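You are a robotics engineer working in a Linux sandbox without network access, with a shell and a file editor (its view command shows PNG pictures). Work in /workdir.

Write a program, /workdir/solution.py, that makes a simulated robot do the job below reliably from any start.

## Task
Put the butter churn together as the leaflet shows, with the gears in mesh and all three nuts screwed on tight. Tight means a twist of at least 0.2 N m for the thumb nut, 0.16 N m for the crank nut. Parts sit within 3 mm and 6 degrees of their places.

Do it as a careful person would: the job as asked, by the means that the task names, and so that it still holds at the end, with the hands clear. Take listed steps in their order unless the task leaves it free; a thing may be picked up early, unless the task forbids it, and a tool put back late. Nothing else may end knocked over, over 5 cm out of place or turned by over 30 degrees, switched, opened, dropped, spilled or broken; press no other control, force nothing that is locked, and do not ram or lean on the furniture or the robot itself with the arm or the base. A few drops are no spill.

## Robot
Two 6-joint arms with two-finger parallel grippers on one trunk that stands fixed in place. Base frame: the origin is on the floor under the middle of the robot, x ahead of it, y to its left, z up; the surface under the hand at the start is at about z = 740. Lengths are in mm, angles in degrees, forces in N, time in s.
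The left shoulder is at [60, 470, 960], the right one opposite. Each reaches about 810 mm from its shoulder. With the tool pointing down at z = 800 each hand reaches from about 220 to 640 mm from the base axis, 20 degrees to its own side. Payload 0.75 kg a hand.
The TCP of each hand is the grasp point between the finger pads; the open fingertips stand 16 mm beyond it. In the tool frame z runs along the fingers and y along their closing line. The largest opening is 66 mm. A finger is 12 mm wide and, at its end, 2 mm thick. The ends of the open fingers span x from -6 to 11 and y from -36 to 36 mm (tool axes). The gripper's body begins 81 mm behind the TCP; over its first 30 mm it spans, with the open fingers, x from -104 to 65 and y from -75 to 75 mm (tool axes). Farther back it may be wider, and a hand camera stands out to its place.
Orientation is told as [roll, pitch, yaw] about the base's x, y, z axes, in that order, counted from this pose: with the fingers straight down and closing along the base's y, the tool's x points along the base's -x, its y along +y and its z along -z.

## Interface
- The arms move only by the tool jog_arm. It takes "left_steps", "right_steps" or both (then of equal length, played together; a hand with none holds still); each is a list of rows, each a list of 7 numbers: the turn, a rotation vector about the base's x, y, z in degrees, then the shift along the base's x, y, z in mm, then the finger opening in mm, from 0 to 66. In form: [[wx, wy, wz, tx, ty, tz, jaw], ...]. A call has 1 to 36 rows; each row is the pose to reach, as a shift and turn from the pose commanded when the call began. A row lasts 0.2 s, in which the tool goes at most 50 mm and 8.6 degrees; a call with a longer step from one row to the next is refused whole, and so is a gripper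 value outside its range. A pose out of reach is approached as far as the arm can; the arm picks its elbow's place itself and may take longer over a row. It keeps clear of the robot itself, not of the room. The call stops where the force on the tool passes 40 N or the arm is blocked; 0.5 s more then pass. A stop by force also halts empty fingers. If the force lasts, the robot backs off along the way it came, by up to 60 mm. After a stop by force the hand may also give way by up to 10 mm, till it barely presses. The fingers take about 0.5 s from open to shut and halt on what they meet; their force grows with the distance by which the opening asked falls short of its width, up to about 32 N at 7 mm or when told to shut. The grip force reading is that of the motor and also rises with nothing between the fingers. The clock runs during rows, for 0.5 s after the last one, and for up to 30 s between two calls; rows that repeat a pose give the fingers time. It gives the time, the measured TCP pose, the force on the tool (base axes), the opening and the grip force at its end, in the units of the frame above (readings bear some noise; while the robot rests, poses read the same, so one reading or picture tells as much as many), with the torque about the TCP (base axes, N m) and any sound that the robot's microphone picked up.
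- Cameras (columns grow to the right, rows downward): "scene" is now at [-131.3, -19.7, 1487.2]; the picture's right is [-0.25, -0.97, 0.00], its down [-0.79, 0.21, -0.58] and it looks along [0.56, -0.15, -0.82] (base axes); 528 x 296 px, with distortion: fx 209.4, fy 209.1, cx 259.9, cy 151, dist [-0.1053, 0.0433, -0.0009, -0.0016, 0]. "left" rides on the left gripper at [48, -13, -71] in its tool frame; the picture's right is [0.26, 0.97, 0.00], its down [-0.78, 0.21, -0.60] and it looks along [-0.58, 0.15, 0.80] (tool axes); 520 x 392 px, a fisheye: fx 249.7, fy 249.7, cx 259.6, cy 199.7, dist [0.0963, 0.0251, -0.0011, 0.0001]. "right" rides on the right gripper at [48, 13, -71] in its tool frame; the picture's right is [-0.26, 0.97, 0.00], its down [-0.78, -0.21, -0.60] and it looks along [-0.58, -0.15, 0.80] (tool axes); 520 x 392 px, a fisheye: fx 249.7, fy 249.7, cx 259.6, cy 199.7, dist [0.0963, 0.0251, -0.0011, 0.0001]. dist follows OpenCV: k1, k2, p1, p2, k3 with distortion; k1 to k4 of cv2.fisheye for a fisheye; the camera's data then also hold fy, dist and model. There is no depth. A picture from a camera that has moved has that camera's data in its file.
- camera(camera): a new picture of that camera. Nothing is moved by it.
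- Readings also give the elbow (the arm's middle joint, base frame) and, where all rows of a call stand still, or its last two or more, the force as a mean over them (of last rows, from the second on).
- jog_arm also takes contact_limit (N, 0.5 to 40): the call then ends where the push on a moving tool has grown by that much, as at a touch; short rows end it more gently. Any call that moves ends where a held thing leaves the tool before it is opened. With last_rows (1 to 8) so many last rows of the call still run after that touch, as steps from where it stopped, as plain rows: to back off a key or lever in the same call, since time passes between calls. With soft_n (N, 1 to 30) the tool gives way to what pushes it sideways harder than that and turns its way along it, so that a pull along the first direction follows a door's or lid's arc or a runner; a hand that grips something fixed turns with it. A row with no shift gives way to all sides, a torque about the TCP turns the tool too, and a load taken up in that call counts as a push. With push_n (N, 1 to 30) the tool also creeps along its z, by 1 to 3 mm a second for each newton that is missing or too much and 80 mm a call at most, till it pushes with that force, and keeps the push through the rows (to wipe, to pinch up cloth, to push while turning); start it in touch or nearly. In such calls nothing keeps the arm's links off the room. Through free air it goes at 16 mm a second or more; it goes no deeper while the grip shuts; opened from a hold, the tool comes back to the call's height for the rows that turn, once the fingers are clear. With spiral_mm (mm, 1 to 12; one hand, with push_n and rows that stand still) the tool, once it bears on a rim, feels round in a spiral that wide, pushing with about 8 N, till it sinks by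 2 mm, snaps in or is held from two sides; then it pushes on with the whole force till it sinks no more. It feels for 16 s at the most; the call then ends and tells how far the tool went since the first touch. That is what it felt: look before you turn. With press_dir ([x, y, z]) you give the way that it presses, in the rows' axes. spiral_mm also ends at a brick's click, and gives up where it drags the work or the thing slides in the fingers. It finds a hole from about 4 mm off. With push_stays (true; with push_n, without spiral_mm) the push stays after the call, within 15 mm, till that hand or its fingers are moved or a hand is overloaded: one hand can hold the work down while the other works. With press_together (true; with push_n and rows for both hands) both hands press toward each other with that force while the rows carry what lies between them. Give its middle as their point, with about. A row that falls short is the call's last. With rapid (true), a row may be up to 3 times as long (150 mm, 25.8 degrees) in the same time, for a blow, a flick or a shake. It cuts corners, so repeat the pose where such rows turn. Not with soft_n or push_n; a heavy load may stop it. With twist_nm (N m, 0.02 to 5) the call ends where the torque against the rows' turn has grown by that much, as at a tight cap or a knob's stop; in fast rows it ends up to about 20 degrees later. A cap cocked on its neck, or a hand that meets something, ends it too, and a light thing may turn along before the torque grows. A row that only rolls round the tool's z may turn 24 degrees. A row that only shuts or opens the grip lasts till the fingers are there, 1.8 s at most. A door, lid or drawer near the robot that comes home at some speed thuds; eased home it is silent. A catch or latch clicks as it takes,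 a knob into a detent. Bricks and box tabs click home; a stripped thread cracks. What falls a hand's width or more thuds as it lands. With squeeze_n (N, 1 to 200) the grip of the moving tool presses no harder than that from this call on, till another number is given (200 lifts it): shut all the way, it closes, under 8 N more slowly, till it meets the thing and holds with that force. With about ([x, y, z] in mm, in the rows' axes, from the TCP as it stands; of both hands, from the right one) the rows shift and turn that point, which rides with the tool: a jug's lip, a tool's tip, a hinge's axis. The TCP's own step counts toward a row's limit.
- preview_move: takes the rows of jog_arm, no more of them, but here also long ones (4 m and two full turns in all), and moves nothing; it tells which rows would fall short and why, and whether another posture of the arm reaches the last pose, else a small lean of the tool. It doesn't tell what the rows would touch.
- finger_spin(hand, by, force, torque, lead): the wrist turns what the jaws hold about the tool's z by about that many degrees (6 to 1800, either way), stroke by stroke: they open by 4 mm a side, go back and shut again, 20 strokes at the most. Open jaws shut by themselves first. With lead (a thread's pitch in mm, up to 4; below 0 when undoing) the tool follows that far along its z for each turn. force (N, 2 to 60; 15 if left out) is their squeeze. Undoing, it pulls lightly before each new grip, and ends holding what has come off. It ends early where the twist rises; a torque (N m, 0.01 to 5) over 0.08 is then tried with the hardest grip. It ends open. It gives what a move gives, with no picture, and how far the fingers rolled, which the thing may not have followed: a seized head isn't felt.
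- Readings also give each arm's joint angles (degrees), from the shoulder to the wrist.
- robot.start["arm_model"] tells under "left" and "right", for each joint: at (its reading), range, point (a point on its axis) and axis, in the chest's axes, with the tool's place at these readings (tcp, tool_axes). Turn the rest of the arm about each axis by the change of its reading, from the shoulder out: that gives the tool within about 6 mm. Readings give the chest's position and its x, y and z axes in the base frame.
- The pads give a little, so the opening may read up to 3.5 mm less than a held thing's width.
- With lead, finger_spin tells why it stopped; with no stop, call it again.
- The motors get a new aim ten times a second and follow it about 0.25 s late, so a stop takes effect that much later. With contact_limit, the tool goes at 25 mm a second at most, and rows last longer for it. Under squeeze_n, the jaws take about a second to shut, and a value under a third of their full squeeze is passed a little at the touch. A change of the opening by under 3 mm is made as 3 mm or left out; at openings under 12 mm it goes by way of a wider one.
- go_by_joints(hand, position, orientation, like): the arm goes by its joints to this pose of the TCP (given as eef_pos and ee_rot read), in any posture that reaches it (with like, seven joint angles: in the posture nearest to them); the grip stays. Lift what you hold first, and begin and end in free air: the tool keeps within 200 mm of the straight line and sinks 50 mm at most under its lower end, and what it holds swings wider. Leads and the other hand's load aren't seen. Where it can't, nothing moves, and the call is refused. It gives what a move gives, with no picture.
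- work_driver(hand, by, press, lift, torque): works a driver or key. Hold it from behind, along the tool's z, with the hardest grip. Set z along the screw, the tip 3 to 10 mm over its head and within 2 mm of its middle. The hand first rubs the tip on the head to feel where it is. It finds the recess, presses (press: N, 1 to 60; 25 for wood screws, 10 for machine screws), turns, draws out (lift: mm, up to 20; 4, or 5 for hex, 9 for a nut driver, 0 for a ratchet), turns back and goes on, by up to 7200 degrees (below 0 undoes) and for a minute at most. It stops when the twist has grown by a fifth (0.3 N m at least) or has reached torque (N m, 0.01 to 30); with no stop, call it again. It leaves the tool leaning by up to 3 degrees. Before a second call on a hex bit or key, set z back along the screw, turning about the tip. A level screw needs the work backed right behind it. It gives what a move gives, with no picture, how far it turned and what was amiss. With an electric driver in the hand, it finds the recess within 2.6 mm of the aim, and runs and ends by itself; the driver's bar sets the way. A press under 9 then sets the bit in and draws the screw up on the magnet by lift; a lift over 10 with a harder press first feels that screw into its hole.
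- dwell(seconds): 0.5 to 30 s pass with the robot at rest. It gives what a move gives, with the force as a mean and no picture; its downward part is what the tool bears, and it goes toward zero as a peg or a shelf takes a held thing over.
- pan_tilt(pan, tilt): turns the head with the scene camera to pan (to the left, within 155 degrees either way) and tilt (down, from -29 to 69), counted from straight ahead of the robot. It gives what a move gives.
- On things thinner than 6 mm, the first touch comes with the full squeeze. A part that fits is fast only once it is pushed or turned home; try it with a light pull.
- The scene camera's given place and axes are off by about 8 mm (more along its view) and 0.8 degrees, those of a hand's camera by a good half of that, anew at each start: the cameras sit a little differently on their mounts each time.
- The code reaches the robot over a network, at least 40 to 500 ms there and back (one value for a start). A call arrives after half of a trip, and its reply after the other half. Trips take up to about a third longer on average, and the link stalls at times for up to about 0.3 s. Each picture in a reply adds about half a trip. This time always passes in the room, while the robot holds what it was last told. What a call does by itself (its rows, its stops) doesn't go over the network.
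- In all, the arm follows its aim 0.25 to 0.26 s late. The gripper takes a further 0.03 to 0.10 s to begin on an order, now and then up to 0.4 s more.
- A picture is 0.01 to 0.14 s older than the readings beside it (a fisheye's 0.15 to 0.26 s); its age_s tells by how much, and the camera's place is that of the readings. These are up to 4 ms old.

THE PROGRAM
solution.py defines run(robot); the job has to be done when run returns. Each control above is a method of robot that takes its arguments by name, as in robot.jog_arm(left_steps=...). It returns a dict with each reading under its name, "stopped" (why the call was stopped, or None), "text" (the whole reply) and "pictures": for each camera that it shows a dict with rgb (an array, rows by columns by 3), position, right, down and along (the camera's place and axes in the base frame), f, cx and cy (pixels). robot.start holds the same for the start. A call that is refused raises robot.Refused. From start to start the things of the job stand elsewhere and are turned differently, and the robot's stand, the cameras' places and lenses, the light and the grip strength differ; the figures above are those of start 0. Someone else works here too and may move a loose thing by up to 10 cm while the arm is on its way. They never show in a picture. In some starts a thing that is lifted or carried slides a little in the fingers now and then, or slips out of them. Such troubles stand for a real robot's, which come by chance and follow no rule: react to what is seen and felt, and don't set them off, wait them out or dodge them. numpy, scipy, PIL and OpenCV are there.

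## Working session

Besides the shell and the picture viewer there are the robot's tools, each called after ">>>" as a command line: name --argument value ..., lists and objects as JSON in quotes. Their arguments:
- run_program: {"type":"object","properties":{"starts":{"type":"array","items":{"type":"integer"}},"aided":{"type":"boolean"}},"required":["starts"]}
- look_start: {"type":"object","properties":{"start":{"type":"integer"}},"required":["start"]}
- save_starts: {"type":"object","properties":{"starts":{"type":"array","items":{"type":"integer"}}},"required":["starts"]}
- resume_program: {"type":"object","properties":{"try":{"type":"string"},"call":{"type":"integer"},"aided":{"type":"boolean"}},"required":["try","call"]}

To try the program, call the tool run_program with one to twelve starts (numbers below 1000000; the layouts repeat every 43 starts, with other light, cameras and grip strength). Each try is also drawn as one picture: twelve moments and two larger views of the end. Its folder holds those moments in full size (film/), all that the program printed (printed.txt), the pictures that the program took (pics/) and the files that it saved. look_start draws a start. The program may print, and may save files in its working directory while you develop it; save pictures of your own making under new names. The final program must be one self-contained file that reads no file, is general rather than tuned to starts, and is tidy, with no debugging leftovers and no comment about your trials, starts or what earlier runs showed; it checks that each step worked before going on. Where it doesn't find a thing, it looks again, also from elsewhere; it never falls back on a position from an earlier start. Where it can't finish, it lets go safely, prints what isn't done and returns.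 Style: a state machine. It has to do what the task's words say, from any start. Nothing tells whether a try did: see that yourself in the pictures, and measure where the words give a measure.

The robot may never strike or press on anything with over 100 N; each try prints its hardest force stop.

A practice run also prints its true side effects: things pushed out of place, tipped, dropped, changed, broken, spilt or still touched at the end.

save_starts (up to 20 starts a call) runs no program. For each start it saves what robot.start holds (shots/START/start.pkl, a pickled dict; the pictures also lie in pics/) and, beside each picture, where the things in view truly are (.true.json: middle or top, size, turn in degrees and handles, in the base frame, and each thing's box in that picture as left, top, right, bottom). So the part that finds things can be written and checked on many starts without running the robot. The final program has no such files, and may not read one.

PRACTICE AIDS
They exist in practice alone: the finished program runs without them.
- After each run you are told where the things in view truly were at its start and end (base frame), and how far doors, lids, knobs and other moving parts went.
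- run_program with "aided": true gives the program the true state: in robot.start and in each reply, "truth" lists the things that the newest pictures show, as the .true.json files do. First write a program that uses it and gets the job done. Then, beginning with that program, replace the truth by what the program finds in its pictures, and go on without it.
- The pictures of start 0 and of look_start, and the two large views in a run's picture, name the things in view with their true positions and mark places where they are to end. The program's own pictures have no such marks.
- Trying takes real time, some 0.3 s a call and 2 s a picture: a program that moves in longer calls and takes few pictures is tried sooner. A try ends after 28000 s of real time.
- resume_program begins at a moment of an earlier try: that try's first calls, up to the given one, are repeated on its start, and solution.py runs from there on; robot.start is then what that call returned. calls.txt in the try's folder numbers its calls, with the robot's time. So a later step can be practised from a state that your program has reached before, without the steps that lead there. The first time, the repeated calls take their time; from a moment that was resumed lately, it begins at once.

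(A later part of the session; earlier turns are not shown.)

View /workdir/pics/m.png

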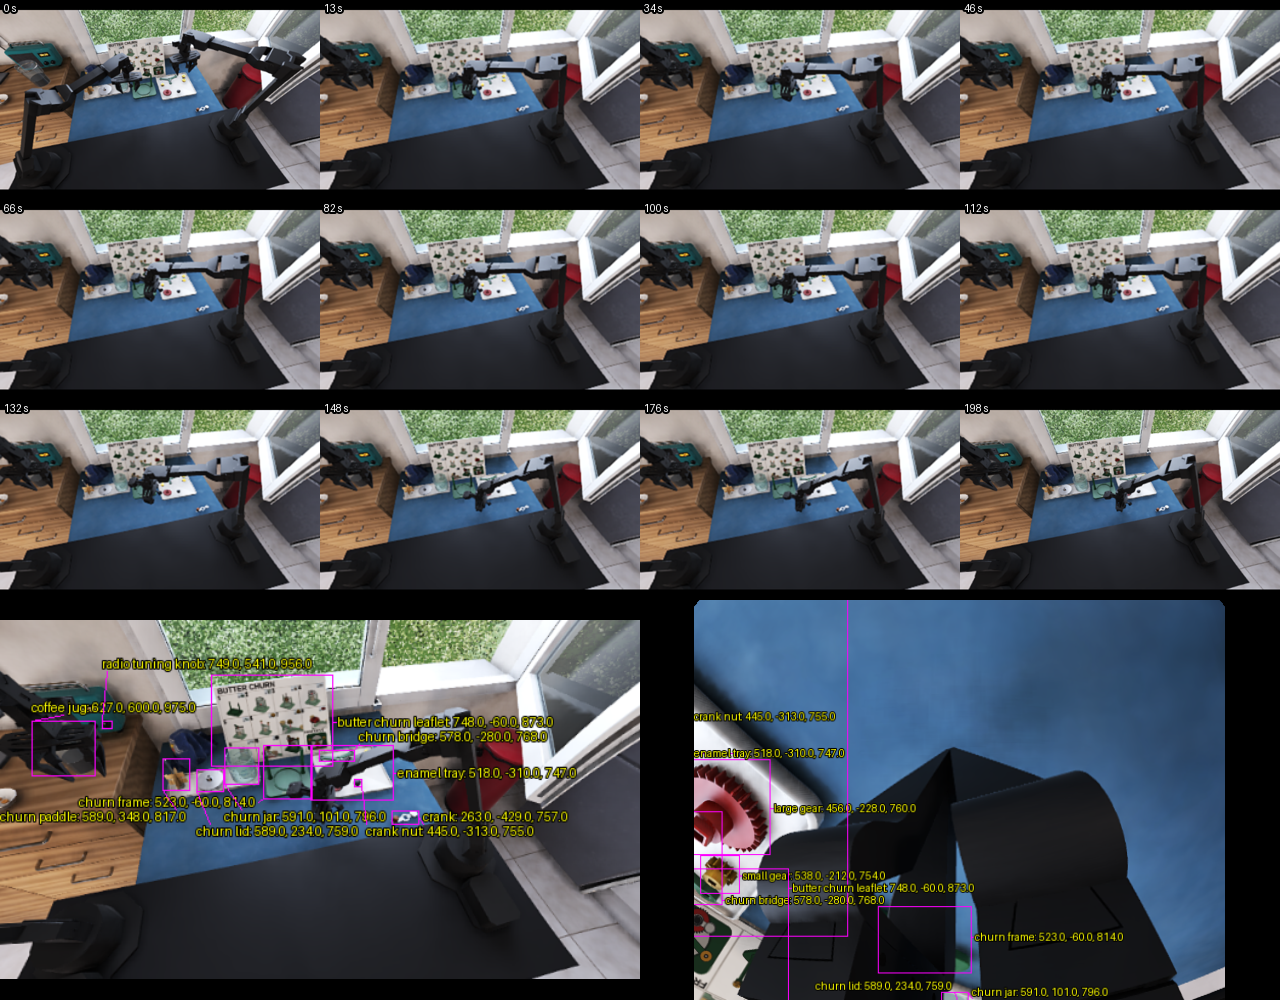

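```bash
cd /workdir; ls; ls dev tools runs; wc -l dev/*.py
```

```text
dev
pics
runs
shots
solution.py
start0
tools
dev:
ba.py
ba1.pkl
ba2.pkl
ba3.pkl
base0.py
coarse.pkl
e1.py
e2.py
e3.py
e4.py
fing.pkl
fing.py
kin_dev.py
p1_geo.py
plot.py
shapes_dev.py

runs:
002_start1
003_start0
004_start0
005_start0
005_start6
006_start0
006_start6

tools:
crop.py
mont.py
tab.py
  146 dev/ba.py
   55 dev/base0.py
   18 dev/e1.py
   41 dev/e2.py
   41 dev/e3.py
   35 dev/e4.py
   69 dev/fing.py
   20 dev/kin_dev.py
  295 dev/p1_geo.py
   17 dev/plot.py
   53 dev/shapes_dev.py
  790 total
```

```bash
cd /workdir; cat dev/p1_geo.py; cat dev/base0.py; cat dev/kin_dev.py
```

```text
import numpy as np
import cv2
from scipy.spatial.transform import Rotation

UP = np.array([0.0, 0.0, 1.0])


# ---------------------------------------------------------------- poses

def turn(vector):
    """Rotation matrix of a rotation vector in degrees."""
    return Rotation.from_rotvec(np.asarray(vector, float), degrees=True).as_matrix()


def turn_of(matrix):
    return Rotation.from_matrix(matrix).as_rotvec(degrees=True)


def pose(place=(0, 0, 0), axes=None):
    T = np.eye(4)
    T[:3, 3] = place
    if axes is not None:
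        T[:3, :3] = axes
    return T


def upright(x, y, z, yaw=0.0):
    return pose((x, y, z), turn((0, 0, yaw)))


def nudge(step):
    """Small pose from three shifts and three turns."""
    return pose(step[:3], turn(step[3:]))


def step_of(T):
    return np.r_[T[:3, 3], turn_of(T[:3, :3])]


def inv(T):
    return pose(-T[:3, :3].T @ T[:3, 3], T[:3, :3].T)


def apply(T, points):
    return np.asarray(points, float) @ T[:3, :3].T + T[:3, 3]


def shifted(T, shift):
    return pose(T[:3, 3] + np.asarray(shift, float), T[:3, :3])


def unit(v):
    return v / np.linalg.norm(v, axis=-1, keepdims=True)


def norm(v):
    return float(np.linalg.norm(v))


def wrap(angle, period=360.0):
    return (angle + period / 2) % period - period / 2


def yaw_of(T):
    return float(np.degrees(np.arctan2(T[1, 0] - T[0, 1], T[0, 0] + T[1, 1])))


def tilt_of(T):
    return float(np.degrees(np.arccos(np.clip(T[2, 2], -1, 1))))


def bearing(v):
    return float(np.degrees(np.arctan2(v[1], v[0])))


# ---------------------------------------------------------------- shapes

class Solid:
    """Convex body between a lower and an upper outline, perhaps with a hole."""

    def __init__(self, low, high, circle=None, hole=None, tag='', smooth=False):
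        self.low, self.high, self.circle = np.asarray(low, float), np.asarray(high, float), circle
        self.hole, self.tag, self.smooth = hole, tag, smooth or circle is not None
        along = np.roll(self.low, -1, 0) - self.low
        sides = unit(np.cross(along, self.high - self.low))
        self.normals = np.vstack([sides, UP, -UP])
        self.offsets = np.r_[(sides * self.low).sum(1), self.high[0, 2], -self.low[0, 2]]

    def holds(self, points):
        if self.circle is None:
            inside = (points @ self.normals.T < self.offsets).all(1)
        else:
            x, y, r0, r1 = self.circle
            part = (points[:, 2] - self.low[0, 2]) / (self.high[0, 2] - self.low[0, 2])
            inside = (part > 0) & (part < 1) & (np.hypot(points[:, 0] - x, points[:, 1] - y) < r0 + (r1 - r0) * part)
        return inside if self.hole is None else inside & ~self.hole.holds(points)

    def span(self, points, rays, margin):
        """The stretch of each ray that lies in the body, shrunk by the margin."""
        rate = rays @ self.normals.T
        rate[np.abs(rate) < 1e-9] = 1e-9
        t = (self.offsets - margin - points @ self.normals.T) / rate
        return np.maximum(np.where(rate < 0, t, -1e9).max(1), 0), np.where(rate > 0, t, 1e9).min(1)

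    def hides(self, points, rays, lengths, margin):
        a, b = self.span(points, rays, margin)
        b = np.minimum(b, lengths)
        depth = b - a
        if self.hole is not None:
            c, d = self.hole.span(points, rays, -margin - 0.1)
            depth = depth - np.maximum(np.minimum(b, d) - np.maximum(a, c), 0)
        return depth > 0.01

    def rim(self, upper, spacing):
        """Points along one outline, with their directions."""
        ring = self.high if upper else self.low
        if self.circle is not None:
            x, y, r = self.circle[0], self.circle[1], self.circle[3 if upper else 2]
            a = np.linspace(0, 2 * np.pi, max(16, int(2 * np.pi * r / spacing + 0.37)), endpoint=False)
            return (np.c_[x + r * np.cos(a), y + r * np.sin(a), np.full(len(a), ring[0, 2])],
                    np.c_[-np.sin(a), np.cos(a), 0 * a])
        parts = [segment(p, q, spacing) for p, q in zip(ring, np.roll(ring, -1, 0))]
        return np.vstack([p for p, _ in parts]), np.vstack([d for _, d in parts])

    def flanks(self, eye, spacing):
        """Points on the upright edges, or on the contour of a round body."""
        if self.circle is not None:
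            x, y, r0, r1 = self.circle
            z0, z1 = self.low[0, 2], self.high[0, 2]
            d = np.hypot(eye[0] - x, eye[1] - y)
            c = (r0 + (r1 - r0) * (eye[2] - z0) / (z1 - z0)) / max(d, 1e-6)
            pairs = []
            for sign in (1, -1) if abs(c) < 1 else ():
                a = np.arctan2(eye[1] - y, eye[0] - x) + sign * np.arccos(c)
                pairs.append([np.array([x + r * np.cos(a), y + r * np.sin(a), z]) for r, z in ((r0, z0), (r1, z1))])
        else:
            facing = self.normals[:-2] @ eye > self.offsets[:-2]
            keep = facing != np.roll(facing, 1) if self.smooth else facing | np.roll(facing, 1)
            pairs = list(zip(self.low[keep], self.high[keep]))
        parts = [segment(p, q, spacing) for p, q in pairs]
        empty = [np.zeros((0, 3))]
        return np.vstack([p for p, _ in parts] + empty), np.vstack([d for _, d in parts] + empty)


def segment(p, q, spacing):
    count = max(1, int(norm(q - p) / spacing + 0.37))
    t = (np.arange(count)[:, None] + 0.5) / count
    return p + t * (q - p), np.tile(unit(q - p), (count, 1))


def cylinder(r, z0, z1, at=(0, 0), top=None, **more):
    top = r if top is None else top
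    a = np.linspace(0, 2 * np.pi, 24 if r < 20 else 64, endpoint=False)
    low, high = (np.c_[at[0] + k * np.cos(a), at[1] + k * np.sin(a), np.full(len(a), z)] for k, z in ((r, z0), (top, z1)))
    return Solid(low, high, circle=(at[0], at[1], r, top), **more)


def prism(outline, z0, z1, top=None, **more):
    top = outline if top is None else top
    return Solid(np.c_[outline, np.full(len(outline), z0)], np.c_[top, np.full(len(outline), z1)], **more)


def square(side):
    return side / 2 * np.array([[1.0, 1], [-1, 1], [-1, -1], [1, -1]])


def bar(p, q, width):
    p, q = np.asarray(p, float), np.asarray(q, float)
    side = unit(np.array([p[1] - q[1], q[0] - p[0]])) * width / 2
    return np.array([p - side, q - side, q + side, p + side])


def rounded(length, width, radius):
    a = np.linspace(0, np.pi / 2, 7)
    return np.vstack([(square(2)[k] * (length / 2 - radius, width / 2 - radius))
                      + radius * np.c_[np.cos(a + k * np.pi / 2), np.sin(a + k * np.pi / 2)] for k in range(4)])


def tooth(angle, root, tip, root_width, tip_width):
    outline = np.array([[root, -root_width / 2], [tip, -tip_width / 2], [tip, tip_width / 2], [root, root_width / 2]])
    return outline @ turn((0, 0, angle))[:2, :2].T


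class Shape:
    """A part: a union of solids, and the edges that a picture shows of it."""

    def __init__(self, solids, spacing=1.5, clear=False):
        self.solids, self.spacing, self.clear = solids, spacing, clear
        points, directions, tags = [], [], []
        for solid in solids:
            for body, name in ((solid, solid.tag), (solid.hole, solid.tag + ' hole')):
                for upper in (True, False) if body is not None else ():
                    p, d = body.rim(upper, spacing * (2 if np.ptp(body.low[:, 0]) > 80 else 1))
                    out = np.cross(d, UP)
                    filled = sum(self.holds(p + 0.12 * a * out + 0.12 * b * UP).astype(int) for a in (1, -1) for b in (1, -1))
                    crease = filled % 2 == 1
                    points.append(p[crease])
                    directions.append(d[crease])
                    tags += [name + (' top' if upper else ' foot')] * int(crease.sum())
        self.points, self.directions, self.tags = np.vstack(points), np.vstack(directions), np.array(tags)

    def holds(self, points):
        return np.any([solid.holds(points) for solid in self.solids], 0)

    def hides(self, points, eye, margin=0.15):
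        hidden = np.zeros(len(points), bool)
        if not self.clear:
            lengths = np.linalg.norm(eye - points, axis=1)
            rays = (eye - points) / lengths[:, None]
            for solid in self.solids:
                hidden |= solid.hides(points, rays, lengths, margin)
        return hidden

    def edges(self, eye):
        flanks = [solid.flanks(eye, self.spacing) for solid in self.solids]
        tags = [solid.tag + ' side' for solid, (p, _) in zip(self.solids, flanks) for _ in p]
        return (np.vstack([self.points] + [p for p, _ in flanks]), np.vstack([self.directions] + [d for _, d in flanks]),
                np.r_[self.tags, np.array(tags, str)])


# ---------------------------------------------------------------- pictures

class Picture:
    """One camera picture with its lens."""

    def __init__(self, data):
        self.rgb = np.ascontiguousarray(data['rgb'])
        self.image = cv2.GaussianBlur(self.rgb.astype(np.float32), (0, 0), 0.6)
        self.focal = np.array([data['f'], data.get('fy', data['f'])], float)
        self.centre = np.array([data['cx'], data['cy']], float)
        self.dist = np.asarray(data['dist'], float)
        self.fisheye = data['model'] == 'fisheye'
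        axes = np.array([data['right'], data['down'], data['along']], float).T
        self.told = pose(data['position'], Rotation.from_matrix(axes).as_matrix())
        self.size = np.array(self.rgb.shape[1::-1])
        self.free = np.ones(self.rgb.shape[:2], np.uint8)

    def project(self, points):
        """Pixels of points given in the camera's axes."""
        x, y, z = np.moveaxis(np.asarray(points, float), -1, 0)
        k = self.dist
        if self.fisheye:
            r = np.hypot(x, y) + 1e-12
            t = np.minimum(np.arctan2(r, z), 1.6)
            t2 = t * t
            scale = t * (1 + t2 * (k[0] + t2 * (k[1] + t2 * (k[2] + t2 * k[3])))) / r
            flat = np.stack([x * scale, y * scale], -1)
        else:
            x, y = x / np.maximum(z, 1e-3), y / np.maximum(z, 1e-3)
            r2 = x * x + y * y
            scale = 1 + r2 * (k[0] + r2 * (k[1] + r2 * k[4]))
            flat = np.stack([x * scale + 2 * k[2] * x * y + k[3] * (r2 + 2 * x * x),
                             y * scale + k[2] * (r2 + 2 * y * y) + 2 * k[3] * x * y], -1)
        return flat * self.focal + self.centre

    def rays(self, pixels):
        flat = ((np.asarray(pixels, float) - self.centre) / self.focal).reshape(-1, 1, 2)
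        undo = cv2.fisheye.undistortPoints if self.fisheye else cv2.undistortPoints
        flat = undo(flat, np.eye(3), self.dist).reshape(-1, 2)
        return unit(np.c_[flat, np.ones(len(flat))])

    def shows(self, pixels, border=3):
        inside = ((pixels > border) & (pixels < self.size - 1 - border)).all(-1)
        spots = np.clip(np.round(pixels).astype(int), 0, self.size - 1)
        return inside & (self.free[spots[..., 1], spots[..., 0]] > 0)

    def sample(self, pixels, image=None):
        grid = pixels.astype(np.float32).reshape(len(pixels), -1, 2)
        values = cv2.remap(self.image if image is None else image, grid[..., 0], grid[..., 1],
                           cv2.INTER_LINEAR, borderMode=cv2.BORDER_REPLICATE)
        return values.reshape(pixels.shape[:-1] + values.shape[2:])

    def normals(self, points, directions):
        pixels = self.project(points)
        along = self.project(points + 0.05 * directions) - pixels
        along /= np.linalg.norm(along, axis=-1, keepdims=True) + 1e-12
        return pixels, np.stack([-along[..., 1], along[..., 0]], -1)

    def find_edges(self, pixels, normals, reach):
        """Offset and strength of the best edge across each point, near ones preferred."""
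        offsets = np.arange(-reach - 1.0, reach + 1.01, 0.5)
        along = np.c_[normals[:, 1], -normals[:, 0]]
        line = pixels[:, None] + offsets[None, :, None] * normals[:, None]
        profile = sum(self.sample(line + k * along[:, None]) for k in (-0.8, 0, 0.8)) / 3
        slope = np.linalg.norm(profile[:, 2:] - profile[:, :-2], axis=-1)
        left, mid, right = slope[:, :-2], slope[:, 1:-1], slope[:, 2:]
        offsets = offsets[2:-2]
        peak = (mid >= left) & (mid > right) & (mid > 2.5)
        merit = peak * np.sqrt(mid) * np.exp(-0.5 * (offsets / (0.6 * reach)) ** 2)
        best = merit.argmax(1)
        rows = np.arange(len(best))
        a, b, c = left[rows, best], mid[rows, best], right[rows, best]
        found = offsets[best] + 0.25 * (a - c) / np.minimum(a - 2 * b + c, -1e-6)
        seen = peak[rows, best]
        return np.where(seen, found, 0.0), np.where(seen, b, 0.0)
import numpy as np, cv2, pickle, json
from scipy.spatial.transform import Rotation as Rot
R0 = np.diag([-1.0, 1.0, -1.0])
def rpy(r): return Rot.from_euler('xyz', r, degrees=True).as_matrix() @ R0
def torpy(R): return Rot.from_matrix(R @ R0).as_euler('xyz', degrees=True)
def rv(v): return Rot.from_rotvec(np.asarray(v, float), degrees=True).as_matrix()
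def logr(R): return Rot.from_matrix(R).as_rotvec(degrees=True)
class Bot:
    def __init__(s, robot):
        s.r = robot; s.last = robot.start; s.n = 0; s.log = []
        s.cmd = {h: s.pose(h) for h in ('left', 'right')}
        s.jaw = {h: 66.0 for h in ('left', 'right')}
    def pose(s, h):
        return np.array(s.last[h + '_eef_pos'], float), rpy(s.last[h + '_ee_rot'])
    def move(s, h, p, R=None, jaw=None, step=40, rstep=8, hold=0, **kw):
        p0, Ra = s.cmd[h]
        R = Ra if R is None else R
        if jaw is not None: s.jaw[h] = jaw
        d = np.array(p, float) - p0; w = logr(R @ Ra.T)
        n = int(max(1, np.ceil(np.linalg.norm(d) / step), np.ceil(np.linalg.norm(w) / rstep)))
        rows = [list(w * k / n) + list(d * k / n) + [s.jaw[h]] for k in range(1, n + 1)]
        rows += [rows[-1]] * hold
        rows = [[float(x) for x in r] for r in rows]
        s.last = s.r.jog_arm(**{h + '_steps': rows}, **kw)
        s.cmd[h] = (np.array(p, float), R)
        s.log.append(dict(kind='move', h=h, cmd=s.cmd[h], rep={k: v for k, v in s.last.items() if k != 'pictures'}))
        if s.last['stopped']: print('STOP', s.last['stopped'])
        return s.last
    def pic(s, c):
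        r = s.r.camera(camera=c)
        s.log.append(dict(kind='pic', c=c, pic=r['pictures'][c], rep={k: v for k, v in r.items() if k != 'pictures'}, state={k: v for k, v in s.last.items() if k != 'pictures'}))
        return r['pictures'][c]
    def save(s):
        pickle.dump(s.log, open('log.pkl', 'wb'))
CAM = {'left': (np.array([48, -13, -71.]), np.array([[.26, .97, 0], [-.78, .21, -.6], [-.58, .15, .8]]).T),
       'right': (np.array([48, 13, -71.]), np.array([[-.26, .97, 0], [-.78, -.21, -.6], [-.58, -.15, .8]]).T)}
def truth(rep, name):
    return [t for t in rep['truth'] if t['name'] == name] if isinstance(rep['truth'], list) else [t for t in rep['truth']['things'] if t['name'] == name]
def extra(r):
    return [l for l in r['text'].split('\n') if not l.startswith(('left_','right_','chest','head','time','left joints','right joints'))]
SH = {'left': np.array([60, 470, 960.]), 'right': np.array([60, -470, 960.])}
def lean(h, p, tilt, roll=0):
    """tool leaning outward from the shoulder by tilt, rolled about its own axis"""
    d = np.array(p) - SH[h]; az = np.degrees(np.arctan2(d[1], d[0]))
    return rv([0, 0, az]) @ rv([0, -tilt, 0]) @ rv([0, 0, roll]) @ R0
def reach(h, p, R):
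    return np.linalg.norm(np.array(p) - 200 * R[:, 2] - SH[h])
def look(h, target, dist, tilt, roll=0, px=(0, -0.25)):
    """pose so that target lies dist in front of the camera, at normalized picture place px"""
    c, A = CAM[h]
    v = c + A @ (np.array([px[0], px[1], 1.0]) / np.linalg.norm([px[0], px[1], 1.0])) * dist
    p = np.array(target, float)
    for _ in range(5):
        R = lean(h, p, tilt, roll); p = np.array(target) - R @ v
    return p, R
from p1_geo import *
IDX=[0,1,3,4,5,6]
class Chain:
    def __init__(s,m):
        s.at=np.array(m['at'])[IDX]; s.pt=np.array(m['point'])[IDX]+[0,0,960]; s.ax=unit(np.array(m['axis'])[IDX])
        s.T0=pose(np.array(m['tcp'])+[0,0,960],Rotation.from_matrix(np.array(m['tool_axes']).T).as_matrix())
    def fk(s,q):
        T=np.eye(4);P=[];A=[]
        for p,a,d in zip(s.pt,s.ax,np.asarray(q)-s.at):
            P.append(apply(T,p));A.append(T[:3,:3]@a); R=turn(a*d); T=T@pose(p-R@p,R)
        return T@s.T0,np.array(P),np.array(A)
    def jac(s,q):
        T,P,A=s.fk(q); return T,np.r_[np.radians(np.cross(A,T[:3,3]-P)).T,A.T],P,A
    def ik(s,G,q):
        q=np.array(q,float)
        for _ in range(20):
            T,J,_,_=s.jac(q); e=np.r_[G[:3,3]-T[:3,3],turn_of(G[:3,:3]@T[:3,:3].T)]
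            q+=np.clip(np.linalg.solve(J.T@J+1e-6*np.eye(6),J.T@e),-20,20)
            if np.abs(e).max()<1e-4: break
        return q
```

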